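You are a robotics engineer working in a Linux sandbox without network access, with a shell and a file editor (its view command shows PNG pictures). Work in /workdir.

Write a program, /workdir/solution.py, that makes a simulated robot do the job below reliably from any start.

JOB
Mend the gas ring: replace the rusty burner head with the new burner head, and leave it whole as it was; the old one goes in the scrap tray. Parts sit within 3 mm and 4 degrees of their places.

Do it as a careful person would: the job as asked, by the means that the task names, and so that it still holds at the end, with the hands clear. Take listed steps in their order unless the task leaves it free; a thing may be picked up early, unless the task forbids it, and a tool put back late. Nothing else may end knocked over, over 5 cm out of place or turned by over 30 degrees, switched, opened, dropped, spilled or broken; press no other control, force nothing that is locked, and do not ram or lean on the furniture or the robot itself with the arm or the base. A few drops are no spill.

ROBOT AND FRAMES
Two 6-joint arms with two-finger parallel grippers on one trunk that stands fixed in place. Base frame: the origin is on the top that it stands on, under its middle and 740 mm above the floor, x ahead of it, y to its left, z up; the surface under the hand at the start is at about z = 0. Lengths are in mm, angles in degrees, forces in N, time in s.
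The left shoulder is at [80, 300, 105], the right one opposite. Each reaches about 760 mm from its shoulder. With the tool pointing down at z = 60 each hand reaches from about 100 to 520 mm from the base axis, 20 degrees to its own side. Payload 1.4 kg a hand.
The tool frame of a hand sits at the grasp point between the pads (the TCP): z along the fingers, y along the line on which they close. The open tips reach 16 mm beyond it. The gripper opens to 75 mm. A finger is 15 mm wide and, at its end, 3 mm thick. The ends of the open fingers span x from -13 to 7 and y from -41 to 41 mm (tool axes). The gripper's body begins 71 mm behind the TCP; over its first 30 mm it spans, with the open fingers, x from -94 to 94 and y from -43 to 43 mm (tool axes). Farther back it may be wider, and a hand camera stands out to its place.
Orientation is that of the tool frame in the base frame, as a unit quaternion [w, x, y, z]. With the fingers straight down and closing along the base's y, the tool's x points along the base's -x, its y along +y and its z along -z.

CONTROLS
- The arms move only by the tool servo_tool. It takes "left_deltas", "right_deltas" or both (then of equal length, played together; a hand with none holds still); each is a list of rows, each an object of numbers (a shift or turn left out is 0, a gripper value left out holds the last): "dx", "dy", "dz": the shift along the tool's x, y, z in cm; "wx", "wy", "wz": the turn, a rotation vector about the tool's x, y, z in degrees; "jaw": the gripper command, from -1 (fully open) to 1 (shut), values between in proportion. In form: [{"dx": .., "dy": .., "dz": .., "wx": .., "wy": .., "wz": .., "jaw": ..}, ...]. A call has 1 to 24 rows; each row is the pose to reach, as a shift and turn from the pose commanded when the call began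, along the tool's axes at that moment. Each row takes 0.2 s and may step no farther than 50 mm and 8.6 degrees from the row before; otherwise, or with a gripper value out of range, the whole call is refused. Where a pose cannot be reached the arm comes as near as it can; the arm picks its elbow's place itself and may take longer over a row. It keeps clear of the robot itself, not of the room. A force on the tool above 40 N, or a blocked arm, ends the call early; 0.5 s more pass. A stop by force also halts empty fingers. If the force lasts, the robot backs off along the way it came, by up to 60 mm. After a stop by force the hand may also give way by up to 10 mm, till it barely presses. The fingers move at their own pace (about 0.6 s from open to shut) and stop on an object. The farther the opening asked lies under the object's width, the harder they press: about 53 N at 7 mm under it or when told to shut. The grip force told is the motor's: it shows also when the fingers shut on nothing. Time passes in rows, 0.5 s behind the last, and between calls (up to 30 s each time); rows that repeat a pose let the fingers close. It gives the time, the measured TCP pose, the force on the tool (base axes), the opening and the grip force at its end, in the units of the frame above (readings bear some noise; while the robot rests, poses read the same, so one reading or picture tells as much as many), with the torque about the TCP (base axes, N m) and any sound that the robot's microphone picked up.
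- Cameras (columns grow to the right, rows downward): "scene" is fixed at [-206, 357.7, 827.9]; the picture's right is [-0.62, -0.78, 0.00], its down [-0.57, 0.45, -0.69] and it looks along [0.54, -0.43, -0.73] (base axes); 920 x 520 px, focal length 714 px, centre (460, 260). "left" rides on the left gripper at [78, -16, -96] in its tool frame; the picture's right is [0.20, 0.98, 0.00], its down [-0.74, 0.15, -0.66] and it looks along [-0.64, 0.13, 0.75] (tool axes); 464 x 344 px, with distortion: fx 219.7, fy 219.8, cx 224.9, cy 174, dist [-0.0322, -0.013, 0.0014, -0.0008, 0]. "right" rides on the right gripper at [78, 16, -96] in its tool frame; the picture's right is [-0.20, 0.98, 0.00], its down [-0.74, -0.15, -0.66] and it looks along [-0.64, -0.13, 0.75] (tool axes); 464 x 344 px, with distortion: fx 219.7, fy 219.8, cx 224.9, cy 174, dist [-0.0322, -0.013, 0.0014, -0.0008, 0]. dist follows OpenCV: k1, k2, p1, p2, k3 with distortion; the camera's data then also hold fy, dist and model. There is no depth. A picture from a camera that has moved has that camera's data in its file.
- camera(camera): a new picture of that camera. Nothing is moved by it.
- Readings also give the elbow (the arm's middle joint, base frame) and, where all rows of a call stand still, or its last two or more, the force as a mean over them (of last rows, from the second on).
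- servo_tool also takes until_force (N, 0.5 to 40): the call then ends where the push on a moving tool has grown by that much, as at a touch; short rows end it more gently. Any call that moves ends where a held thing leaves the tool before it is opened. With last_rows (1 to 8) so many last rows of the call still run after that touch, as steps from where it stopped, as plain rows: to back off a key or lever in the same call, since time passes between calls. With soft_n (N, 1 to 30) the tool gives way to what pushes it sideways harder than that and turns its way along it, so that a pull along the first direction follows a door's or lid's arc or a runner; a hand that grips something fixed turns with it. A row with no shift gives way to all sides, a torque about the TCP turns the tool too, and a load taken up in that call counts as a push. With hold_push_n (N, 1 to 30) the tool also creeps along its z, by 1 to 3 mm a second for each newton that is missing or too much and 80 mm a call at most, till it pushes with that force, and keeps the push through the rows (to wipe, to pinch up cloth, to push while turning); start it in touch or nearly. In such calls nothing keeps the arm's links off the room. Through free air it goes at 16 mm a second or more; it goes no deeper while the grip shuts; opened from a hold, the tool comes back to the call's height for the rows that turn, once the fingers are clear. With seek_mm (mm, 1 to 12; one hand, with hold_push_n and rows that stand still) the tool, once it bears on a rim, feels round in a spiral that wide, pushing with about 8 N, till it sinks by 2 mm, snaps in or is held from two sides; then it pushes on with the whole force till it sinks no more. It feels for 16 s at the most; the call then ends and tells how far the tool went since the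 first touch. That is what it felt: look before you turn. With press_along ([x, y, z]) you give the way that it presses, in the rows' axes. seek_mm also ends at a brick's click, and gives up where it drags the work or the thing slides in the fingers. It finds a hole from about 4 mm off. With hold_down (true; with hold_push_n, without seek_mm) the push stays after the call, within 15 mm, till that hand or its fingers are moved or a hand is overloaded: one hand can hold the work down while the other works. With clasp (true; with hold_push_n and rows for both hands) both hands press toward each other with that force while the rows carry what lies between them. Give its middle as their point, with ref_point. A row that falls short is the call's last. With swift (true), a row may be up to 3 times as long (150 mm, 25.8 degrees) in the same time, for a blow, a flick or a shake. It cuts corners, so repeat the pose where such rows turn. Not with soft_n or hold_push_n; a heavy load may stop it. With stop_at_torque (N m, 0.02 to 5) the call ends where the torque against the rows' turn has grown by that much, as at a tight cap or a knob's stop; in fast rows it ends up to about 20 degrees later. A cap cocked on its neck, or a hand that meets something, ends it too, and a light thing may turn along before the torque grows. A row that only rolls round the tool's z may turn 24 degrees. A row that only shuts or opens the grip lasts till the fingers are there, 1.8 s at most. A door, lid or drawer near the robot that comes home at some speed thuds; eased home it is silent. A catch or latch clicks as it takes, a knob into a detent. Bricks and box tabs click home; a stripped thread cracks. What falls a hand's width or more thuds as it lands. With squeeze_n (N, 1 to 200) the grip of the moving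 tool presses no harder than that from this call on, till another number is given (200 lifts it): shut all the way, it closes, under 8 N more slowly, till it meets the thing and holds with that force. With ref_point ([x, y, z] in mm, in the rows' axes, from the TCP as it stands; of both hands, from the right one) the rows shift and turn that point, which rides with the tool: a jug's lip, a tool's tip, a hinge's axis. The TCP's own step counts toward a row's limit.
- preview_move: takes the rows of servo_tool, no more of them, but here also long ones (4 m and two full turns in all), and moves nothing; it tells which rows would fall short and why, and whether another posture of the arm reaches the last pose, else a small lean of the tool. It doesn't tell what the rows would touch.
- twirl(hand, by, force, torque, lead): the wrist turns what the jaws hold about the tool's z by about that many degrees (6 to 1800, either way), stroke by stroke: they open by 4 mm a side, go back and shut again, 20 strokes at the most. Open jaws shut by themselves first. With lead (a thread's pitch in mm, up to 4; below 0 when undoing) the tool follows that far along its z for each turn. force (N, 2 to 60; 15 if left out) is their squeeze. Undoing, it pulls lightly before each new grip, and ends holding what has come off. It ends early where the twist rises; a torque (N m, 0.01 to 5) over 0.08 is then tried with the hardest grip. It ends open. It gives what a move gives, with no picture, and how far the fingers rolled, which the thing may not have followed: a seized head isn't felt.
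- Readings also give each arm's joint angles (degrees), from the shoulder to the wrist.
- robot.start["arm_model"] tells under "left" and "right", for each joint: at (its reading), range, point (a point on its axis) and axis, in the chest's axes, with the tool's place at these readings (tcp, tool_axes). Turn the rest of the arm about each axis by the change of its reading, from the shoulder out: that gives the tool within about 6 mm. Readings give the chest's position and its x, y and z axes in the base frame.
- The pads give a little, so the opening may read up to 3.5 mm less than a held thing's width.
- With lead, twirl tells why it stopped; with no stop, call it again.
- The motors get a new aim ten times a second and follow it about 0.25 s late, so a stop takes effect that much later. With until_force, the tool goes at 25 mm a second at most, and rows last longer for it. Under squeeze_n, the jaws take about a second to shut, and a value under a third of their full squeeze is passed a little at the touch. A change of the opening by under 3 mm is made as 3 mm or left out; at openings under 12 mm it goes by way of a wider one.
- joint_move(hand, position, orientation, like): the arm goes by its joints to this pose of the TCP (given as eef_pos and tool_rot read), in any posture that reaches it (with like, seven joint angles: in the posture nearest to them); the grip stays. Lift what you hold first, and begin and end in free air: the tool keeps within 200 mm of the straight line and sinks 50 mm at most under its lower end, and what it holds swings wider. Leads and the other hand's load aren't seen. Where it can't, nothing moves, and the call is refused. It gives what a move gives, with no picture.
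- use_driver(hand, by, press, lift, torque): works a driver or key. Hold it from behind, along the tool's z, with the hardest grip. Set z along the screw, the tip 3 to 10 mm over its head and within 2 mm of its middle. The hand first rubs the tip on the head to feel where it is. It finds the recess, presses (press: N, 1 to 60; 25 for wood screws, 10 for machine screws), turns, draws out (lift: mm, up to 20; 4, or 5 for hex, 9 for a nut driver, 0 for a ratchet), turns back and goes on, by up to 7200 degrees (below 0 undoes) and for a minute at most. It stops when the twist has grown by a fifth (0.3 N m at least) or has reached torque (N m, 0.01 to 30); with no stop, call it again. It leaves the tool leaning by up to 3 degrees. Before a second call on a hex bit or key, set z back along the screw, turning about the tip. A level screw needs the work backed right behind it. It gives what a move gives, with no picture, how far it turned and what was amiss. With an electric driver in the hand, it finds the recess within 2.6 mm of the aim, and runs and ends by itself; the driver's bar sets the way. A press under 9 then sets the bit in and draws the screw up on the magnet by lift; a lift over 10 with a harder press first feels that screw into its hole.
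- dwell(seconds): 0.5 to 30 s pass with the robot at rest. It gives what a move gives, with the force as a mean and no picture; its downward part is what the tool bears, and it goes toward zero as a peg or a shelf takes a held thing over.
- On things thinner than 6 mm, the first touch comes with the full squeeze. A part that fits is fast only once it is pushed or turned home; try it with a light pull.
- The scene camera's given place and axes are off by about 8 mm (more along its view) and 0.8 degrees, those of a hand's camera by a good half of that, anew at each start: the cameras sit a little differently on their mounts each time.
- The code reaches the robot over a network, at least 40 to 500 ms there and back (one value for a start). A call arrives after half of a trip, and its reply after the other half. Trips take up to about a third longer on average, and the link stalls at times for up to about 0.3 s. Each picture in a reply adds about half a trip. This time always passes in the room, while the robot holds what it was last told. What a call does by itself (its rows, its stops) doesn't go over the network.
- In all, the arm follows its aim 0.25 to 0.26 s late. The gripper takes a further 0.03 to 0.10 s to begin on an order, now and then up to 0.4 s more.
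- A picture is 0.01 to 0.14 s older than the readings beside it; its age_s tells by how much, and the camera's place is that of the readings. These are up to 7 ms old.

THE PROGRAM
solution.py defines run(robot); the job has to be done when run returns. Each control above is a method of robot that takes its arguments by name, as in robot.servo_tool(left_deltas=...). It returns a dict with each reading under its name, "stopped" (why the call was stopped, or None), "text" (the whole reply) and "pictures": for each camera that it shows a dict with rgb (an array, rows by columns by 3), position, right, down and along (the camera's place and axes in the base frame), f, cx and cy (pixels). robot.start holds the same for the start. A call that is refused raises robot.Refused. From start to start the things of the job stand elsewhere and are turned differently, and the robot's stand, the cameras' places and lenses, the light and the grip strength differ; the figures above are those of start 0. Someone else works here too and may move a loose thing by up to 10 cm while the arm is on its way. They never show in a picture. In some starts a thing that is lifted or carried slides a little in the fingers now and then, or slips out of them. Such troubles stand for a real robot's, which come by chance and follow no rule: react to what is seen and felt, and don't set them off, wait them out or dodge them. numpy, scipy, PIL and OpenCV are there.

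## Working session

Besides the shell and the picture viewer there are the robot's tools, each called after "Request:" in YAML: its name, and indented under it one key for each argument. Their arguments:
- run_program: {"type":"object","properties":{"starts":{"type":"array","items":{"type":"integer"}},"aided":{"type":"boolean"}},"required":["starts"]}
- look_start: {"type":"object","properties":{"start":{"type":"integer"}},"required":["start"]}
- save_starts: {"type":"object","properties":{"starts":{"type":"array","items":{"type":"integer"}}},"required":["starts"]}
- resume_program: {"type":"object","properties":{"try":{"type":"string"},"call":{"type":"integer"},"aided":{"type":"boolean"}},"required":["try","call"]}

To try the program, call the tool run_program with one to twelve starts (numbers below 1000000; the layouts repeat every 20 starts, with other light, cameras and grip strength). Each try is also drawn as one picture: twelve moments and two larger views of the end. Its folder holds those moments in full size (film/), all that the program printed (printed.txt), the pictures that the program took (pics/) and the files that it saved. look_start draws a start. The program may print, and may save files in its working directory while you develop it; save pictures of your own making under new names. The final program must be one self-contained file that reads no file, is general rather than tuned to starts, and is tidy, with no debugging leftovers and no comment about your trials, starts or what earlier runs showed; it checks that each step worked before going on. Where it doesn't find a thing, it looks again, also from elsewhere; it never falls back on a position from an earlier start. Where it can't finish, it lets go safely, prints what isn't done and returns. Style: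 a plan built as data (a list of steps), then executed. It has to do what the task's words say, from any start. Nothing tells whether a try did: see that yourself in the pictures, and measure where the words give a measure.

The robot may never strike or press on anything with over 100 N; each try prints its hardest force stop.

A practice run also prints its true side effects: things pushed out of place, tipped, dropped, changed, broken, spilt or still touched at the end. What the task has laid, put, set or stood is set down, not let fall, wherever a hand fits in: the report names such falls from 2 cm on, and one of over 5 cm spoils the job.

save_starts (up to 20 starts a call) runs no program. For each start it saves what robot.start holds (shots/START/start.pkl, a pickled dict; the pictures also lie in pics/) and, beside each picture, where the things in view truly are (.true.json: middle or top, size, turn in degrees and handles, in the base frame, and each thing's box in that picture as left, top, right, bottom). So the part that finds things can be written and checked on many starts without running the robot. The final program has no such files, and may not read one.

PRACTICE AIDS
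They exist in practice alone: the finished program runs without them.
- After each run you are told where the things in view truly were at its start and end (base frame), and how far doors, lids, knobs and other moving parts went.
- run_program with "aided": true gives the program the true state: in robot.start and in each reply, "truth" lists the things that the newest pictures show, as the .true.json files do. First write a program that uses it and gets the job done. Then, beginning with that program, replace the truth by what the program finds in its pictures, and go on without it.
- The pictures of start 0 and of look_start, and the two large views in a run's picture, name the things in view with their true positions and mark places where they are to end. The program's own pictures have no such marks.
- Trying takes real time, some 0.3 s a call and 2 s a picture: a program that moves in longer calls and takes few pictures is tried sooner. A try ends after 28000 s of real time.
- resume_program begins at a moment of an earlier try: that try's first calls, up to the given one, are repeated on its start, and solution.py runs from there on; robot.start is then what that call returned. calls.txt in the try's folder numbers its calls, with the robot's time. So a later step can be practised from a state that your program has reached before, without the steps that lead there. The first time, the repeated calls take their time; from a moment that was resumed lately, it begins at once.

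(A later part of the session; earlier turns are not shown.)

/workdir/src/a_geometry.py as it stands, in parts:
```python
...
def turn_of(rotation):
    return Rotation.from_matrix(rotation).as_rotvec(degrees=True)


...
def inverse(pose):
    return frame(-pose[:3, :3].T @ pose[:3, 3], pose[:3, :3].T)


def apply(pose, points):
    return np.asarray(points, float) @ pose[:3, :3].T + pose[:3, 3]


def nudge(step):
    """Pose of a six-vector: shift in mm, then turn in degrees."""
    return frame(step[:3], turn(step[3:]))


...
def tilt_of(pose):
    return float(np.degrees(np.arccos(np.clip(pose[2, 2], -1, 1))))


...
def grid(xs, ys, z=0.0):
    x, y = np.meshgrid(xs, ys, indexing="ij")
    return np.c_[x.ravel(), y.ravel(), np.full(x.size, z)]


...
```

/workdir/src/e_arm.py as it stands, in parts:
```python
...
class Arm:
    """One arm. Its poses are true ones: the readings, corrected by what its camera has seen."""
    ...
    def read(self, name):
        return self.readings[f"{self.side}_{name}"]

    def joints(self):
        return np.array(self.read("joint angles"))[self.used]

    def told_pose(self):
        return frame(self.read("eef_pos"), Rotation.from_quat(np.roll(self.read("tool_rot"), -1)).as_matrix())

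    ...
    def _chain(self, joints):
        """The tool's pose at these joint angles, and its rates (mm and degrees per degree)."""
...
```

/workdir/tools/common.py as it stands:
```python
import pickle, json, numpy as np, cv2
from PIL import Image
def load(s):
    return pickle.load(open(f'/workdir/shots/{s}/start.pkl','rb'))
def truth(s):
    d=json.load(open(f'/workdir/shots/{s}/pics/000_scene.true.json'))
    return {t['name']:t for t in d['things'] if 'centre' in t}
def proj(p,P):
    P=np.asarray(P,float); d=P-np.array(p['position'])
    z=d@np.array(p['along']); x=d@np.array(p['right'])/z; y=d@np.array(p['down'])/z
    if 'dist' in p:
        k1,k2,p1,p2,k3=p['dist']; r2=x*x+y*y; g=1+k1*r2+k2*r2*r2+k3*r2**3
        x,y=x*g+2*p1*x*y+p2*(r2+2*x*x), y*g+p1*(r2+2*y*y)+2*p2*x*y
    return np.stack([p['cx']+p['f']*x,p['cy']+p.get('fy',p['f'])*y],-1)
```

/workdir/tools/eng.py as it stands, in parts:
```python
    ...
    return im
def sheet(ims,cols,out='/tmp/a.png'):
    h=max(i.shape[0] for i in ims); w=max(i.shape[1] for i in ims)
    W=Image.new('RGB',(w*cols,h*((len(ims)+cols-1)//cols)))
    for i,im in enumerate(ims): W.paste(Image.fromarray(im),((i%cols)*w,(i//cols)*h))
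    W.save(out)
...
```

Request:
run_program:
  starts: [0,2,3,4,5,6]
  aided: true

```text
start 0: the program ran to its end; ended at 420 s after 280 calls; force stops 0; side effects: none; picture: runs/008_start0/film.png
truly, at the start (base frame, mm): gas ring middle [327.0, 173.0, 39.0], turned -85.0 degrees; new burner head middle [158.0, -84.0, 17.0], turned -86.0 degrees; flame ring middle [315.0, 172.0, 94.0], turned -85.0 degrees; burner cap middle [315.0, 172.0, 99.0], turned -85.0 degrees; pan support middle [315.0, 172.0, 93.0], turned -85.0 degrees; rusty burner head middle [315.0, 172.0, 79.0], turned -85.0 degrees; scrap tray top [378.0, -206.0, 4.0], turned 93.0 degrees; scrap tray middle [378.0, -206.0, 16.0], turned 93.0 degrees; gas ring knob middle [203.0, 103.0, 34.0], turned to 0.0 degrees (shut 0.0, open 90.0); leaflet middle [615.0, 8.0, 133.0], turned -85.0 degrees
truly, at the end (base frame, mm): gas ring middle [327.0, 173.0, 39.0], turned -85.0 degrees; new burner head middle [316.0, 173.0, 79.0], turned -43.0 degrees; flame ring middle [315.0, 173.0, 94.0], turned -160.0 degrees; burner cap middle [316.0, 174.0, 99.0], turned -101.0 degrees; pan support middle [317.0, 173.0, 93.0], turned -85.0 degrees; rusty burner head middle [382.0, -205.0, 21.0], turned -149.0 degrees; scrap tray top [378.0, -206.0, 4.0], turned 93.0 degrees; scrap tray middle [378.0, -206.0, 16.0], turned 93.0 degrees; gas ring knob middle [203.0, 103.0, 34.0], turned to 0.0 degrees (shut 0.0, open 90.0)
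truly, parts that move: gas ring knob turns from 0 (shut) to 90 (open) degrees: 0 at the start, 0 to 0 on the way, 0 at the end

start 2: the program ran to its end; ended at 347 s after 254 calls; force stops 1, the hardest at 40 N; side effects: none; picture: runs/008_start2/film.png
truly, at the start (base frame, mm): gas ring middle [356.0, 109.0, 39.0], turned -102.0 degrees; new burner head middle [392.0, -127.0, 17.0], turned -145.0 degrees; flame ring middle [344.0, 112.0, 94.0], turned -102.0 degrees; burner cap middle [344.0, 112.0, 99.0], turned -102.0 degrees; pan support middle [344.0, 112.0, 93.0], turned -102.0 degrees; rusty burner head middle [344.0, 112.0, 79.0], turned -102.0 degrees; scrap tray top [332.0, -348.0, 4.0], turned -57.0 degrees; scrap tray middle [332.0, -348.0, 16.0], turned -57.0 degrees; gas ring knob middle [217.0, 76.0, 34.0], turned to 0.0 degrees (shut 0.0, open 90.0); leaflet middle [637.0, 88.0, 133.0], turned -89.0 degrees
truly, at the end (base frame, mm): gas ring middle [356.0, 109.0, 39.0], turned -102.0 degrees; new burner head middle [345.0, 112.0, 79.0], turned -86.0 degrees; flame ring middle [345.0, 113.0, 94.0], turned -105.0 degrees; burner cap middle [345.0, 112.0, 99.0], turned -102.0 degrees; pan support middle [343.0, 113.0, 93.0], turned -101.0 degrees; rusty burner head middle [335.0, -349.0, 21.0], turned -162.0 degrees; scrap tray top [332.0, -348.0, 4.0], turned -57.0 degrees; scrap tray middle [332.0, -348.0, 16.0], turned -57.0 degrees; gas ring knob middle [217.0, 76.0, 34.0], turned to 0.0 degrees (shut 0.0, open 90.0)
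truly, parts that move: gas ring knob turns from 0 (shut) to 90 (open) degrees: 0 at the start, 0 to 0 on the way, 0 at the end
Trying again: the fingers did not shut on the flame ring.

start 3: the program ran to its end; ended at 328 s after 224 calls; force stops 0; side effects: none; picture: runs/008_start3/film.png
truly, at the start (base frame, mm): gas ring middle [254.0, 80.0, 39.0], turned -123.0 degrees; new burner head middle [320.0, -236.0, 17.0], turned 112.0 degrees; flame ring middle [244.0, 87.0, 94.0], turned -123.0 degrees; burner cap middle [244.0, 87.0, 99.0], turned -123.0 degrees; pan support middle [244.0, 87.0, 93.0], turned -123.0 degrees; rusty burner head middle [244.0, 87.0, 79.0], turned -123.0 degrees; scrap tray top [239.0, -415.0, 4.0], turned -91.0 degrees; scrap tray middle [239.0, -415.0, 16.0], turned -91.0 degrees; leaflet middle [537.0, -48.0, 133.0], turned -91.0 degrees; gas ring knob middle [112.0, 100.0, 34.0], turned to 0.0 degrees (shut 0.0, open 90.0)
truly, at the end (base frame, mm): gas ring middle [254.0, 80.0, 39.0], turned -123.0 degrees; new burner head middle [244.0, 87.0, 79.0], turned 166.0 degrees; flame ring middle [244.0, 88.0, 94.0], turned -127.0 degrees; burner cap middle [244.0, 87.0, 99.0], turned -126.0 degrees; pan support middle [245.0, 86.0, 93.0], turned -123.0 degrees; rusty burner head middle [244.0, -416.0, 21.0], turned 139.0 degrees; scrap tray top [239.0, -415.0, 4.0], turned -91.0 degrees; scrap tray middle [239.0, -415.0, 16.0], turned -91.0 degrees; gas ring knob middle [112.0, 100.0, 34.0], turned to 0.0 degrees (shut 0.0, open 90.0); leaflet middle [537.0, -48.0, 133.0], turned -91.0 degrees
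truly, parts that move: gas ring knob turns from 0 (shut) to 90 (open) degrees: 0 at the start, 0 to 0 on the way, 0 at the end

start 4: the program ran to its end; ended at 20 s after 4 calls; force stops 0; side effects: none; picture: runs/008_start4/film.png
truly, at the start (base frame, mm): gas ring middle [324.0, 206.0, 39.0], turned -79.0 degrees; new burner head middle [137.0, -149.0, 17.0], turned -128.0 degrees; flame ring middle [313.0, 204.0, 94.0], turned -79.0 degrees; burner cap middle [313.0, 204.0, 99.0], turned -79.0 degrees; pan support middle [313.0, 204.0, 93.0], turned -79.0 degrees; rusty burner head middle [313.0, 204.0, 79.0], turned -79.0 degrees; scrap tray top [412.0, -192.0, 4.0], turned -84.0 degrees; scrap tray middle [412.0, -192.0, 16.0], turned -84.0 degrees; leaflet middle [591.0, 139.0, 133.0], turned -87.0 degrees; gas ring knob middle [208.0, 122.0, 34.0], turned to 0.0 degrees (shut 0.0, open 90.0)
truly, at the end (base frame, mm): gas ring middle [324.0, 206.0, 39.0], turned -79.0 degrees; new burner head middle [137.0, -149.0, 17.0], turned -128.0 degrees; flame ring middle [313.0, 204.0, 94.0], turned -79.0 degrees; burner cap middle [313.0, 204.0, 99.0], turned -79.0 degrees; pan support middle [313.0, 204.0, 93.0], turned -79.0 degrees; rusty burner head middle [313.0, 204.0, 79.0], turned -79.0 degrees; scrap tray top [412.0, -192.0, 4.0], turned -84.0 degrees; scrap tray middle [412.0, -192.0, 16.0], turned -84.0 degrees; leaflet middle [591.0, 139.0, 133.0], turned -87.0 degrees
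truly, parts that move: gas ring knob turns from 0 (shut) to 90 (open) degrees: 0 at the start, 0 to 0 on the way, 0 at the end
Trying again: no hand has the room and reach to move the pan support.
Trying again: no hand has the room and reach to move the pan support.
Trying again: no hand has the room and reach to move the pan support.
Trying again: no hand has the room and reach to move the pan support.
Trying again: no hand has the room and reach to move the pan support.
Trying again: no hand has the room and reach to move the pan support.
Stopped: the pan support could not be brought to the table. Not done: pan support to the table; burner cap to the table; flame ring to the table; rusty burner head to the scrap tray; new burner head to the gas ring; flame ring to the gas ring; burner cap to the gas ring; pan support to the gas ring

start 5: the program ran to its end; ended at 384 s after 293 calls; force stops 0; side effects: none; picture: runs/008_start5/film.png
truly, at the start (base frame, mm): gas ring middle [286.0, 94.0, 39.0], turned -116.0 degrees; new burner head middle [381.0, -155.0, 17.0], turned 86.0 degrees; flame ring middle [275.0, 100.0, 94.0], turned -116.0 degrees; burner cap middle [275.0, 100.0, 99.0], turned -116.0 degrees; pan support middle [275.0, 100.0, 93.0], turned -116.0 degrees; rusty burner head middle [275.0, 100.0, 79.0], turned -116.0 degrees; scrap tray top [421.0, -341.0, 4.0], turned -89.0 degrees; scrap tray middle [421.0, -341.0, 16.0], turned -89.0 degrees; gas ring knob middle [143.0, 97.0, 34.0], turned to 0.0 degrees (shut 0.0, open 90.0); leaflet middle [582.0, 11.0, 133.0], turned -95.0 degrees
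truly, at the end (base frame, mm): gas ring middle [286.0, 94.0, 39.0], turned -116.0 degrees; new burner head middle [276.0, 100.0, 79.0], turned 123.0 degrees; flame ring middle [276.0, 101.0, 94.0], turned -121.0 degrees; burner cap middle [276.0, 100.0, 99.0], turned -118.0 degrees; pan support middle [276.0, 99.0, 93.0], turned -116.0 degrees; rusty burner head middle [419.0, -343.0, 21.0], turned 174.0 degrees; scrap tray top [421.0, -341.0, 4.0], turned -89.0 degrees; scrap tray middle [421.0, -341.0, 16.0], turned -89.0 degrees; gas ring knob middle [143.0, 97.0, 34.0], turned to 0.0 degrees (shut 0.0, open 90.0)
truly, parts that move: gas ring knob turns from 0 (shut) to 90 (open) degrees: 0 at the start, 0 to 0 on the way, 0 at the end
Trying again: the burner cap could not be lined up.

start 6: the program ran to its end; ended at 153 s after 109 calls; force stops 0; side effects: none; picture: runs/008_start6/film.png
truly, at the start (base frame, mm): gas ring middle [323.0, 127.0, 39.0], turned -93.0 degrees; new burner head middle [242.0, -69.0, 17.0], turned 32.0 degrees; flame ring middle [311.0, 128.0, 94.0], turned -93.0 degrees; burner cap middle [311.0, 128.0, 99.0], turned -93.0 degrees; pan support middle [311.0, 128.0, 93.0], turned -93.0 degrees; rusty burner head middle [311.0, 128.0, 79.0], turned -93.0 degrees; scrap tray top [435.0, -235.0, 4.0], turned -108.0 degrees; scrap tray middle [435.0, -235.0, 16.0], turned -108.0 degrees; leaflet middle [628.0, 90.0, 133.0], turned -90.0 degrees; gas ring knob middle [190.0, 74.0, 34.0], turned to 0.0 degrees (shut 0.0, open 90.0)
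truly, at the end (base frame, mm): gas ring middle [323.0, 127.0, 39.0], turned -93.0 degrees; flame ring middle [356.0, -407.0, 8.0], turned -172.0 degrees; burner cap middle [166.0, 439.0, 11.0], turned -44.0 degrees; pan support middle [348.0, 373.0, 31.0], turned -32.0 degrees; rusty burner head middle [329.0, 81.0, 83.0], turned -101.0 degrees; scrap tray top [435.0, -235.0, 4.0], turned -108.0 degrees; scrap tray middle [435.0, -235.0, 16.0], turned -108.0 degrees; gas ring knob middle [190.0, 74.0, 34.0], turned to 0.0 degrees (shut 0.0, open 90.0); tube lid middle [292.0, -750.0, 15.0], turned 90.0 degrees; bamboo tube middle [382.0, -760.0, 35.0], turned -120.0 degrees; bamboo tube middle [472.0, -760.0, 35.0], turned -170.0 degrees
truly, parts that move: gas ring knob turns from 0 (shut) to 90 (open) degrees: 0 at the start, 0 to 0 on the way, 0 at the end
Trying again: the right arm was stopped: stopped in row 6 (right hand): the held thing left the tool; the commanded pose is now the measured one.
Trying again: no hand has the room and reach to move the rusty burner head.
Trying again: no hand has the room and reach to move the rusty burner head.
Trying again: no hand has the room and reach to move the rusty burner head.
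Trying again: no hand has the room and reach to move the rusty burner head.
Trying again: no hand has the room and reach to move the rusty burner head.
Stopped: the rusty burner head could not be brought to the scrap tray. Not done: rusty burner head to the scrap tray; new burner head to the gas ring; flame ring to the gas ring; burner cap to the gas ring; pan support to the gas ring
```

```bash
cd /workdir; ls runs/008_start6; echo; head -12 runs/008_start4/log.txt | cut -c1-220; echo; grep -n -B9 -A3 -E '!!' runs/008_start2/log.txt | cut -c1-260; echo; grep -n -B7 -A14 -E '!!' runs/008_start6/log.txt | cut -c1-260
```

```text
calls.txt
film
film.png
fits.pkl
log.pkl
log.txt
pics
printed.txt
solution.py

[0 t0] calibrate  => True Fit(0.89 n124)
[0 t0] calibrate  => True Fit(0.89 n124)
[1 t0] find_anywhere gas ring  None 0.30 => 0.86 [314.2 222.4   0. ] yaw101.5 tilt0.0
[1 t0] find_anywhere scrap tray  None 0.30 => 0.70 [ 424.5 -169.     0. ] yaw7.1 tilt0.0
[1 t0] find_anywhere leaflet  None 0.30 => 0.75 [501.9 158.8   0. ] yaw-86.2 tilt0.0
[1 t0] find_anywhere new burner head  None 0.30 => 0.50 [ 140.4 -136.1    0. ] yaw-0.0 tilt0.0
[1 t0] FAILURE in next_leg no hand has the room and reach to move the pan support
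[1 t0] FAILURE in next_leg no hand has the room and reach to move the pan support
[1 t0] FAILURE in next_leg no hand has the room and reach to move the pan support
[1 t0] FAILURE in next_leg no hand has the room and reach to move the pan support
[1 t0] FAILURE in next_leg no hand has the room and reach to move the pan support
[1 t0] FAILURE in next_leg no hand has the room and reach to move the pan support

151-[147 t207] next_leg flame ring gas ring left,right => Leg(3.1 right lean 24 -> gas ring) 
152-[148 t211] jaws 50 => 49.40 at [358.4 120.5 144.5] F[-0.8, -0.4, -0.6] gap 49.4
153-[149 t215] go right [ 475.6 -209.5   66.4] yaw-172.1 tilt156.0 => None at [ 475.8 -209.2   67.3] F[-0.9, -0.3, -0.6] gap 49.4
154-[150 t215] recognise right  flame ring => True Fit(0.91 n182) [ 489.5 -241.8    0. ] yaw81.0 tilt0.0 resid [-0.2 -0.6 -0.7  0.3  1.1 -0.1] truth [473.0, -248.0, 8.0] yaw -153.0 tilt 0 z [0.0, 15.0]
155-[150 t215] next_leg flame ring gas ring right => Leg(3.1 right lean 24 -> gas ring) 
156-[151 t218] jaws 28 => 28.50 at [ 476.1 -209.9   68. ] F[-0.1, 0.2, -0.7] gap 28.5
157-[152 t219] settle [ 481.2 -210.2   40.1] yaw-172.3 tilt156.0 1.50 => 0.91 
158-[153 t219] recognise right  flame ring => True Fit(0.90 n166) [ 489.7 -241.7    0. ] yaw81.0 tilt0.0 resid [-0.2 -0.4 -0.5  0.3  1.  -0. ] truth [473.0, -248.0, 8.0] yaw -153.0 tilt 0 z [0.0, 15.0]
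159-[154 t221] settle [ 481.5 -210.1   26.4] yaw-172.3 tilt156.0 1.00 3 => 0.74 
160:[155 t222]   !! servo_tool stopped in row 1 (right hand): the force on the tool passed its limit at 40 N (the readings are from after the stop); the commanded pose is now the measured one {}
161-[155 t222] jaws 0 => 0.00 at [ 483.5 -209.8   32.9] F[-1.5, -1.0, 0.4] gap 0.0
162-[156 t223] jaws 28 => 28.00 at [ 483.4 -209.4   33. ] F[-0.3, 0.5, 0.2] gap 28.0
163-[157 t225] FAILURE in pick the fingers did not shut on the flame ring

94-[96 t137] settle [310.5 122.3 120.1] yaw-120.7 tilt156.0 1.50 => 1.05 
95-[97 t137] recognise right  gas ring => True Fit(0.76 n541) [312.1 125.8   0. ] yaw85.7 tilt0.0 resid [ 0.1 -0.1  0.1 -0.1 -0.2 -0. ] truth [323.0, 127.0, 39.0] yaw -93.0 tilt 0 z [0.0, 78.0]
96-[99 t139] settle [310.1 122.4 104.3] yaw-120.6 tilt156.0 1.00 3 => 0.78 
97-[100 t141] jaws 0 => 47.30 at [309.6 121.5 104.4] F[-0.4, -1.4, 0.2] gap 47.3
98-[102 t142] measure_load right  => None Fit(0.63 n173) [310.2 121.5  80.2] yaw59.3 tilt0.4 held [12.6 -0.3 41.2] gap 47.3 truth [309.0, 123.0, 97.0] yaw -93.0 tilt 1 z [80.0, 114.0]
99-[102 t142] pick rusty burner head scrap tray => right 
100-[102 t142] onward right scrap tray => Leg(0.0 right lean 23 -> scrap tray) 
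101:[104 t145]   !! servo_tool stopped in row 6 (right hand): the held thing left the tool; the commanded pose is now the measured one {}
102-[104 t145] FAILURE in go the right arm was stopped: stopped in row 6 (right hand): the held thing left the tool; the commanded pose is now the measured one
103-[105 t146] jaws 70 => 69.80 at [343.1  29.6 132.3] F[-0.2, -0.4, 0.5] gap 69.8
104-[108 t153] go right [ 295.  -385.7  185. ] yaw160.0 tilt164.0 => None at [ 295.2 -385.1  184.2] F[-0.8, 1.2, -0.5] gap 69.8
105-[109 t153] find_anywhere rusty burner head  None 0.30 => 0.76 [350.2 140.9   0. ] yaw85.7 tilt0.0
106-[109 t153] FAILURE in next_leg no hand has the room and reach to move the rusty burner head
107-[109 t153] FAILURE in next_leg no hand has the room and reach to move the rusty burner head
108-[109 t153] FAILURE in next_leg no hand has the room and reach to move the rusty burner head
109-[109 t153] FAILURE in next_leg no hand has the room and reach to move the rusty burner head
110-[109 t153] FAILURE in next_leg no hand has the room and reach to move the rusty burner head
111-[109 t153] FAILURE in bring the rusty burner head could not be brought to the scrap tray
```

View /workdir/runs/008_start6/film.png

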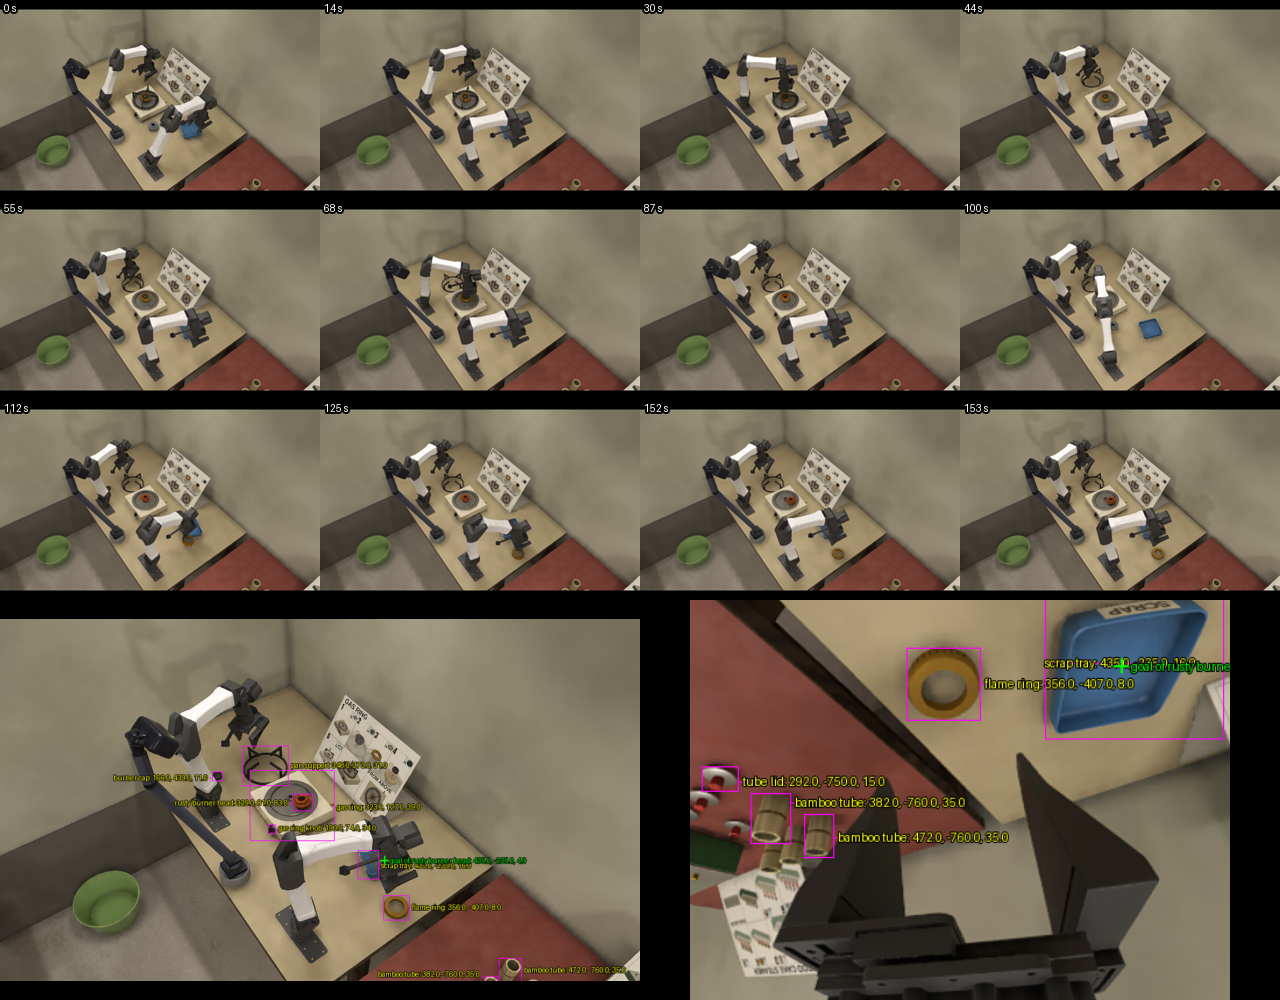

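```bash
cd /workdir; export OMP_NUM_THREADS=1 OPENBLAS_NUM_THREADS=1; cat >> tools/eng.py <<'E'
def runs(pat):
    for d in sorted(glob.glob(f'/workdir/runs/{pat}')):
        L=pickle.load(open(d+'/log.pkl','rb')); F=pickle.load(open(d+'/fits.pkl','rb'))
        yield d.split('/')[-1],L,F
def mounts(F):
    f=[x for x in F if x[1]=='fingers']; return {'left':inverse(f[1][2] if len(f)>2 else f[0][2]),'right':inverse(f[-1][2])}
E
cat > /tmp/t3.py <<'E'
import sys; sys.path.insert(0,'/workdir/tools')
from eng import *
np.set_printoptions(precision=1,suppress=True,linewidth=200)
for name,L,F in runs('008_*'):
    f=[x for x in F if x[1]=='fingers']; M={'left':inverse(f[0][2]),'right':inverse(f[1][2])}
    last=None
    for x in F:
        if x[-1]!='measure_load': continue
        h=list(L[x[0]][1]['pictures'])[0]; held=M[h]@x[2]; g=inverse(held); pr=inverse(M[h]@x[6])
        tip=apply(g,[[6,0,16],[-5,0,14.5]]); 
        new=(x[1],h)!=last or abs(apply(pr,[6,0,16])[2]-lastz)>0.01 and x[0]-lastn>12; last=(x[1],h); lastn=x[0]; lastz=tip[0,2]
        if new: print(); print(name[4:],x[1][:9],h[0],'lean%.0f nom%.1f'%(180-tilt_of(pr),apply(pr,[[6,0,16],[-5,0,14.5]])[:,2].min()),end=' | ')
        print('%.2f z%.1f l%.0f'%(x[3],tip[:,2].min(),180-tilt_of(g)),end=', ')
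E
python /tmp/t3.py; echo; grep -h " lower " runs/008_*/log.txt | sed -E 's/.*=> ([-0-9.]+).*/\1/' | tr '\n' ' '; echo; grep -h " report " runs/008_start[0235]/log.txt | sed -E 's/^\[[^]]*\] report //; s/=> None truth//' | cut -c1-130 | sort | awk '{print}'
```

```text
start0 pan suppo l lean8 nom44.0 | 0.91 z42.1 l8, 0.93 z42.2 l8, 
start0 burner ca l lean8 nom13.5 | 0.95 z13.3 l7, 0.97 z14.1 l9, 
start0 flame rin l lean8 nom9.3 | 0.74 z9.1 l7, 0.87 z8.7 l7, 
start0 rusty bur l lean8 nom25.2 | 0.83 z25.9 l7, 0.83 z26.1 l7, 
start0 rusty bur r lean8 nom25.2 | 0.73 z25.4 l9, 0.79 z25.0 l9, 0.72 z24.5 l9, 0.76 z24.8 l9, 
start0 new burne l lean8 nom25.2 | 0.59 z25.3 l6, 0.52 z26.9 l6, 0.48 z27.0 l6, 0.46 z27.1 l6, 0.47 z27.3 l5, 
start0 flame rin l lean8 nom9.3 | 0.91 z7.6 l8, 0.91 z7.8 l8, 0.88 z7.9 l8, 
start0 burner ca l lean8 nom13.5 | 0.96 z12.2 l8, 0.97 z12.1 l8, 0.77 z12.9 l8, 
start0 pan suppo l lean8 nom44.0 | 0.94 z42.7 l8, 0.91 z42.7 l8, 0.90 z42.7 l8, 0.89 z42.6 l8, 
start2 pan suppo l lean8 nom44.0 | 0.85 z43.7 l9, 0.94 z43.7 l9, 
start2 burner ca l lean16 nom13.5 | 0.88 z14.4 l15, 0.97 z13.1 l16, 
start2 flame rin r lean24 nom9.3 | 0.76 z10.2 l26, 0.82 z10.3 l26, 
start2 rusty bur r lean24 nom25.2 | 0.64 z25.6 l22, 0.66 z24.9 l23, 0.63 z24.7 l22, 
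start2 new burne r lean24 nom25.2 | 0.42 z26.1 l23, 0.34 z26.0 l23, 0.32 z25.9 l23, 0.34 z25.9 l23, 0.33 z25.8 l23, 
start2 flame rin r lean24 nom9.3 | 0.87 z8.4 l24, 0.83 z8.6 l24, 0.84 z8.5 l24, 0.84 z8.5 l24, 0.83 z8.4 l24, 0.82 z8.5 l24, 0.84 z8.4 l24, 
start2 burner ca l lean16 nom13.5 | 0.92 z11.9 l16, 0.88 z12.6 l15, 0.95 z13.3 l14, 
start2 pan suppo l lean8 nom44.0 | 0.93 z42.8 l9, 0.91 z43.1 l11, 0.88 z43.0 l11, 
start3 pan suppo l lean8 nom44.0 | 0.88 z44.3 l8, 0.90 z44.4 l8, 
start3 burner ca l lean8 nom13.5 | 0.92 z13.3 l7, 0.97 z14.6 l9, 
start3 flame rin r lean16 nom9.3 | 0.81 z9.1 l16, 0.81 z9.4 l16, 
start3 rusty bur r lean16 nom25.2 | 0.71 z24.8 l15, 0.75 z24.5 l15, 0.73 z24.5 l15, 0.74 z24.5 l15, 
start3 new burne r lean16 nom25.2 | 0.55 z25.2 l15, 0.38 z25.7 l15, 0.38 z25.7 l15, 0.39 z26.1 l14, 
start3 flame rin r lean16 nom9.3 | 0.89 z8.2 l17, 0.86 z8.3 l16, 0.89 z8.4 l16, 
start3 burner ca l lean8 nom13.5 | 0.95 z13.4 l8, 0.84 z14.0 l7, 0.83 z14.9 l6, 
start3 pan suppo l lean8 nom44.0 | 0.93 z42.4 l8, 0.87 z42.4 l8, 0.83 z42.4 l8, 
start5 pan suppo l lean16 nom44.0 | 0.91 z41.1 l16, 0.93 z41.2 l16, 
start5 burner ca l lean16 nom13.5 | 0.82 z14.3 l15, 0.93 z14.2 l16, 
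start5 flame rin l lean8 nom9.3 | 0.76 z8.8 l8, 0.90 z8.6 l8, 
start5 rusty bur r lean16 nom25.2 | 0.65 z25.6 l15, 0.71 z24.6 l17, 0.67 z24.4 l16, 0.70 z24.4 l16, 0.69 z24.4 l16, 
start5 new burne r lean16 nom25.2 | 0.42 z26.0 l16, 0.35 z26.9 l15, 0.32 z26.5 l16, 0.32 z27.0 l15, 
start5 flame rin l lean8 nom9.3 | 0.91 z8.0 l7, 0.92 z8.2 l7, 0.88 z7.7 l8, 
start5 burner ca l lean16 nom13.5 | 0.93 z13.1 l16, 0.88 z14.1 l15, 0.93 z14.9 l14, 0.87 z15.8 l14, 0.79 z14.8 l13, 0.95 z15.7 l12, 0.86 z16.9 l12, 0.98 z15.9 l11, 0.81 z14.7 l9, 0.91 z14.7 l9, 0.70 z14.2 l9, 0.87 z15.1 l9, 
start5 pan suppo l lean16 nom44.0 | 0.93 z41.2 l16, 0.90 z41.2 l16, 0.89 z41.1 l16, 0.90 z41.1 l16, 
start6 pan suppo l lean8 nom44.0 | 0.89 z43.4 l8, 0.94 z43.4 l8, 
start6 burner ca l lean8 nom13.5 | 0.69 z13.1 l8, 0.97 z15.4 l8, 
start6 flame rin r lean24 nom9.3 | 0.83 z10.9 l24, 0.88 z11.0 l24, 
start6 rusty bur r lean24 nom25.2 | 0.63 z25.8 l23, 
2.17 0.98 1.52 2.35 -0.17 -1.51 0.84 -1.11 1.02 2.11 0.60 -2.82 1.12 1.75 1.32 -0.19 2.44 0.12 -0.90 -4.94 1.33 0.07 1.02 -1.62 2.30 1.12 -1.52 -0.36 -0.12 0.16 1.19 -0.32 1.38 1.53 1.92 -5.32 
burner cap Fit(0.00 n0) [-100.    -7.4  138.7   86.7  107.3   45.1]  [276.0, 100.0, 99.0] yaw -118.0 tilt 0 z [88.0, 110.0]
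burner cap Fit(0.00 n0) [-92.4 -17.3 139.8  88.7 109.4  47.2]  [316.0, 174.0, 99.0] yaw -101.0 tilt 0 z [88.0, 110.0]
burner cap Fit(0.00 n0) [-94.   -9.7 140.6  90.  108.   44. ]  [244.0, 87.0, 99.0] yaw -126.0 tilt 0 z [88.0, 110.0]
burner cap Fit(0.68 n23) [ 0.1  0.8 -0.3  0.   0.5 -0. ]  [345.0, 112.0, 99.0] yaw -102.0 tilt 0 z [88.0, 110.0]
burner cap Fit(0.97 n64) [ 0.2 -1.8 -0.8  0.8 -0.6 -0. ]  [211.0, 449.0, 11.0] yaw -66.0 tilt 0 z [0.0, 22.0]
burner cap Fit(0.97 n64) [-0.7  0.9 -2.3  1.2 -0.2 -0. ]  [235.0, 453.0, 11.0] yaw -98.0 tilt 0 z [0.0, 22.0]
burner cap Fit(0.98 n64) [ 0.1  0.4 -1.3  0.6  1.1  0. ]  [241.0, 453.0, 11.0] yaw -54.0 tilt 0 z [0.0, 22.0]
burner cap Fit(0.98 n64) [-0.8 -1.9  1.1  0.8 -0.2  0. ]  [483.0, 347.0, 11.0] yaw -53.0 tilt 0 z [0.0, 22.0]
flame ring Fit(0.86 n137) [ 0.1 -0.3  1.1  0.2  0.   0. ]  [316.0, 172.0, 94.0] yaw -90.0 tilt 0 z [86.0, 101.0]
flame ring Fit(0.86 n138) [-1.2 -0.1  1.3  0.2  0.2  0. ]  [275.0, 100.0, 94.0] yaw -121.0 tilt 0 z [86.0, 101.0]
flame ring Fit(0.89 n173) [-0.6 -1.6 -3.2  1.1  1.5  0. ]  [473.0, -248.0, 8.0] yaw -153.0 tilt 0 z [0.0, 15.0]
flame ring Fit(0.90 n146) [-0.2  0.6  1.2 -0.1  0.1 -0. ]  [243.0, 88.0, 94.0] yaw -127.0 tilt 0 z [86.0, 101.0]
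flame ring Fit(0.90 n155) [ 0.5  0.7  0.8 -0.2  0.3  0. ]  [345.0, 113.0, 94.0] yaw -106.0 tilt 0 z [86.0, 101.0]
flame ring Fit(0.91 n164) [0.6 0.5 0.4 1.6 0.1 0. ]  [130.0, 455.0, 8.0] yaw 2.0 tilt 0 z [0.0, 15.0]
flame ring Fit(0.91 n174) [-0.5 -2.3 -5.6  0.3  1.7  0. ]  [438.0, -356.0, 8.0] yaw 159.0 tilt 0 z [0.0, 15.0]
flame ring Fit(0.92 n161) [ 0.5  1.1  2.4  0.6 -0.8  0. ]  [146.0, 455.0, 8.0] yaw 15.0 tilt 0 z [0.0, 15.0]
new burner head Fit(0.26 n187) [-0.4 -0.6 -0.5 -0.6 -0.1  0. ]  [276.0, 100.0, 79.0] yaw 124.0 tilt 0 z [62.0, 95.0]
new burner head Fit(0.29 n192) [ 0.2  0.1 -0.5 -0.4 -0.3 -0. ]  [345.0, 112.0, 79.0] yaw -87.0 tilt 0 z [62.0, 95.0]
new burner head Fit(0.35 n182) [-0.1 -0.7 -0.5 -0.3 -0.4 -0. ]  [244.0, 87.0, 79.0] yaw 166.0 tilt 0 z [62.0, 95.0]
new burner head Fit(0.45 n166) [-0.7 -0.9 -2.  -1.8  0.9 -0. ]  [315.0, 172.0, 79.0] yaw -38.0 tilt 0 z [62.0, 95.0]
pan support Fit(0.88 n275) [-0.1  1.1  0.5 -0.1  0.6 -0.1]  [245.0, 86.0, 93.0] yaw -123.0 tilt 0 z [62.0, 124.0]
pan support Fit(0.88 n283) [-1.1 -2.4  0.9  0.   0.2  0.3]  [343.0, 113.0, 93.0] yaw -101.0 tilt 0 z [62.0, 124.0]
pan support Fit(0.89 n275) [-0.3  0.8  0.6 -0.2  0.7  0.2]  [276.0, 99.0, 93.0] yaw -116.0 tilt 0 z [62.0, 124.0]
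pan support Fit(0.92 n268) [-0.2  1.4  0.6 -0.2  0.4  0.2]  [317.0, 173.0, 93.0] yaw -85.0 tilt 0 z [62.0, 124.0]
pan support Fit(0.96 n295) [ 1.6 -0.4  0.8  0.6 -0.2  0. ]  [339.0, 433.0, 31.0] yaw -20.0 tilt 0 z [0.0, 62.0]
pan support Fit(0.96 n301) [ 1.2  1.2 -0.6  1.  -0.3  0. ]  [366.0, 379.0, 31.0] yaw -31.0 tilt 0 z [0.0, 62.0]
pan support Fit(0.96 n306) [ 1.5  1.  -0.8  1.  -0.2 -0. ]  [371.0, 359.0, 31.0] yaw -35.0 tilt 0 z [0.0, 62.0]
pan support Fit(0.98 n297) [ 0.8 -0.7 -0.9  0.6  0.   0.1]  [373.0, 322.0, 31.0] yaw -41.0 tilt 0 z [0.0, 62.0]
rusty burner head Fit(0.72 n191) [-1.4 -0.9  0.8  0.4  0.4  0. ]  [335.0, -349.0, 21.0] yaw -162.0 tilt 0 z [4.0, 37.0]
rusty burner head Fit(0.77 n190) [-1.9  0.2 -0.7  0.6  1.4 -0. ]  [419.0, -343.0, 21.0] yaw 174.0 tilt 0 z [4.0, 37.0]
rusty burner head Fit(0.80 n186) [ 4.1 -1.2  0.4 -0.9  0.3 -0. ]  [244.0, -416.0, 21.0] yaw 139.0 tilt 0 z [4.0, 37.0]
rusty burner head Fit(0.83 n179) [ 3.4  0.4  0.  -0.1 -0.5 -0. ]  [382.0, -205.0, 21.0] yaw -149.0 tilt 0 z [4.0, 37.0]
rusty burner head Fit(0.87 n170) [-0.4 -0.3  2.2 -0.7  1.1 -0. ]  [291.0, -35.0, 17.0] yaw -115.0 tilt 0 z [0.0, 33.0]
```

```bash
cd /workdir; export OMP_NUM_THREADS=1 OPENBLAS_NUM_THREADS=1; cat > /tmp/t4.py <<'E'
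import sys; sys.path.insert(0,'/workdir/tools')
from eng import *
import matplotlib; matplotlib.use('Agg'); import matplotlib.pyplot as plt
np.set_printoptions(precision=2,suppress=True,linewidth=200)
class R: pass
fig,ax=plt.subplots(4,6,figsize=(18,10))
for k,(name,L,F) in enumerate(list(runs('008_start[03]'))):
  for j,h in enumerate(('left','right')):
    r=R(); r.start=L[0][1]; rd=dict(r.start); a=Arm(r,h,rd); cmd=a.told_pose(); q=a.joints(); D=[]; E=[]
    for t,rep in L[1:]:
        rd.update(rep); rows=rep['_args'].get(h+'_deltas')
        if not rows: continue
        w=rows[-1]; step=np.array([w.get(x,0) for x in ('dx','dy','dz','wx','wy','wz')])*[10,10,10,1,1,1]
        cmd=cmd@nudge(step); m=a.told_pose()
        if rep['stopped']: cmd=m
        J=a._chain(a.joints())[1]; e=np.linalg.solve(J,np.r_[cmd[:3,3]-m[:3,3],turn_of(cmd[:3,:3]@m[:3,:3].T)])
        if np.abs(step).max()>0: D.append(a.joints()-q); E.append(e)
        q=a.joints()
    D=np.array(D);E=np.array(E)
    for i in range(6):
        x=ax[2*k+j,i]; x.scatter(np.arcsinh(D[:,i]*2),E[:,i],c=np.arange(len(D)),s=9); x.grid(); x.set_title(f'{name[4:]} {h} j{i}',fontsize=9)
plt.tight_layout(); plt.savefig('/tmp/a.png',dpi=80)
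E
python /tmp/t4.py
```

```text
Traceback (most recent call last):
  File "/tmp/t4.py", line 3, in <module>
    import matplotlib; matplotlib.use('Agg'); import matplotlib.pyplot as plt
    ^^^^^^^^^^^^^^^^^
ModuleNotFoundError: No module named 'matplotlib'
```

View /tmp/a.png

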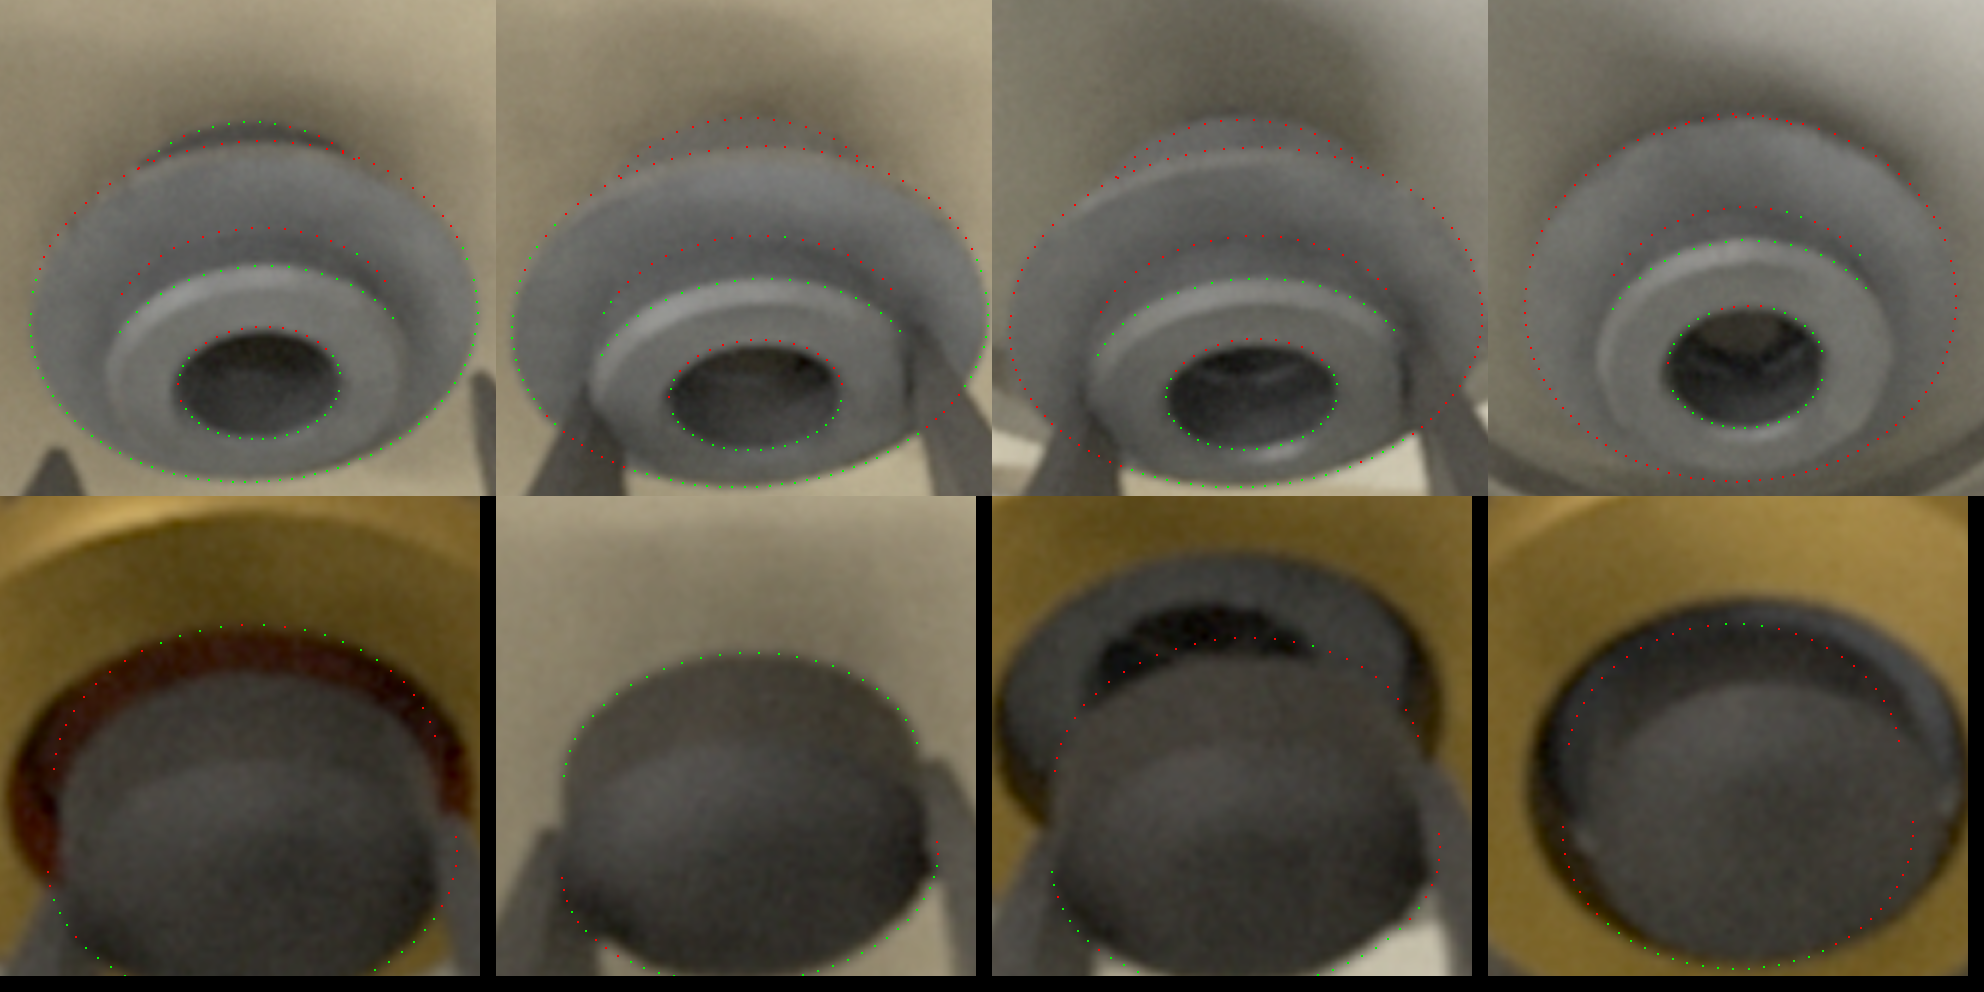

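```bash
cd /workdir; export OMP_NUM_THREADS=1 OPENBLAS_NUM_THREADS=1; python - <<'E'
s=open('/tmp/t4.py').read()
s=s.replace("import matplotlib; matplotlib.use('Agg'); import matplotlib.pyplot as plt\n","").replace("fig,ax=plt.subplots(4,6,figsize=(18,10))\n","").replace('[03]','[035]')
s=s[:s.index("    for i in range(6):")]+'''    print(name,h)
    for lab,lo,hi in (('big+',3,999),('sm+',0.25,3),('sm-',-3,-0.25),('big-',-999,-3)):
        print('  ',lab.ljust(5),' '.join('%5.2f(%.2f)'%(np.median(E[m,i]),E[m,i].std()) if m.sum()>2 else ' '*11 for i in range(6) for m in [(D[:,i]>lo)&(D[:,i]<hi)]))
'''
open('/tmp/t4.py','w').write(s)
E
python /tmp/t4.py
```

```text
008_start0 left
   big+   0.18(0.13)  0.12(0.37)  0.20(0.38)  0.08(0.31)              0.35(0.30)
   sm+    0.10(0.05) -0.12(0.41)  0.25(0.37) -0.11(0.44) -0.01(0.25)  0.22(0.19)
   sm-    0.03(0.19) -0.35(0.45) -0.00(0.56) -0.35(0.50) -0.15(0.17)  0.10(0.17)
   big-   0.01(0.21) -0.30(0.21) -0.24(0.34) -0.18(0.35)             -0.02(0.18)
008_start0 right
   big+                          -0.50(0.30)  0.44(0.11)                        
   sm+               -0.13(0.36) -0.46(0.40)              0.04(0.11)            
   sm-   -0.06(0.12) -0.28(0.38)              0.05(0.19) -0.17(0.10) -0.02(0.05)
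   big-  -0.04(0.16) -0.18(0.05) -0.72(0.14)  0.19(0.24)                        
008_start3 left
   big+  -0.04(0.13)  0.11(0.29) -0.14(0.17)  0.14(0.32) -0.13(0.07)  0.11(0.16)
   sm+   -0.10(0.18)  0.10(0.22)  0.05(0.19)              0.12(0.09) -0.02(0.26)
   sm-   -0.09(0.19) -0.28(0.32) -0.40(0.23) -0.10(0.34) -0.22(0.18) -0.17(0.19)
   big-  -0.10(0.20)  0.08(0.28) -0.48(0.26) -0.01(0.34)             -0.20(0.17)
008_start3 right
   big+   0.12(0.08)  0.02(0.26) -0.02(0.37)  0.11(0.27)                        
   sm+    0.17(0.02) -0.17(0.36) -0.06(0.33) -0.10(0.19) -0.02(0.15)  0.06(0.09)
   sm-   -0.28(0.22) -0.62(0.31) -0.11(0.33) -0.37(0.47) -0.20(0.18) -0.18(0.25)
   big-  -0.08(0.13)  0.15(0.32) -0.46(0.42) -0.23(0.30)             -0.08(0.15)
008_start5 left
   big+  -0.03(0.13)  0.22(0.16) -0.03(0.33)  0.14(0.38)  0.07(0.16)  0.15(0.18)
   sm+   -0.02(0.08)  0.16(0.26)  0.03(0.42)  0.18(0.23)  0.09(0.23) -0.00(0.18)
   sm-   -0.21(0.12) -0.09(0.37) -0.43(0.22) -0.28(0.57) -0.18(0.23) -0.08(0.18)
   big-  -0.16(0.18)  0.05(0.17) -0.54(0.28) -0.19(0.32) -0.30(0.15) -0.27(0.10)
008_start5 right
   big+   0.11(0.04)  0.07(0.47) -0.16(0.54) -0.13(0.21)                        
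   sm+    0.09(0.06) -0.40(0.37) -0.30(0.44) -0.32(0.24)  0.01(0.08) -0.08(0.10)
   sm-               -0.96(0.49) -0.54(0.23) -0.34(0.28) -0.19(0.16)  0.03(0.11)
   big-  -0.12(0.05) -0.34(0.42) -0.44(0.36) -0.35(0.33)                        
```

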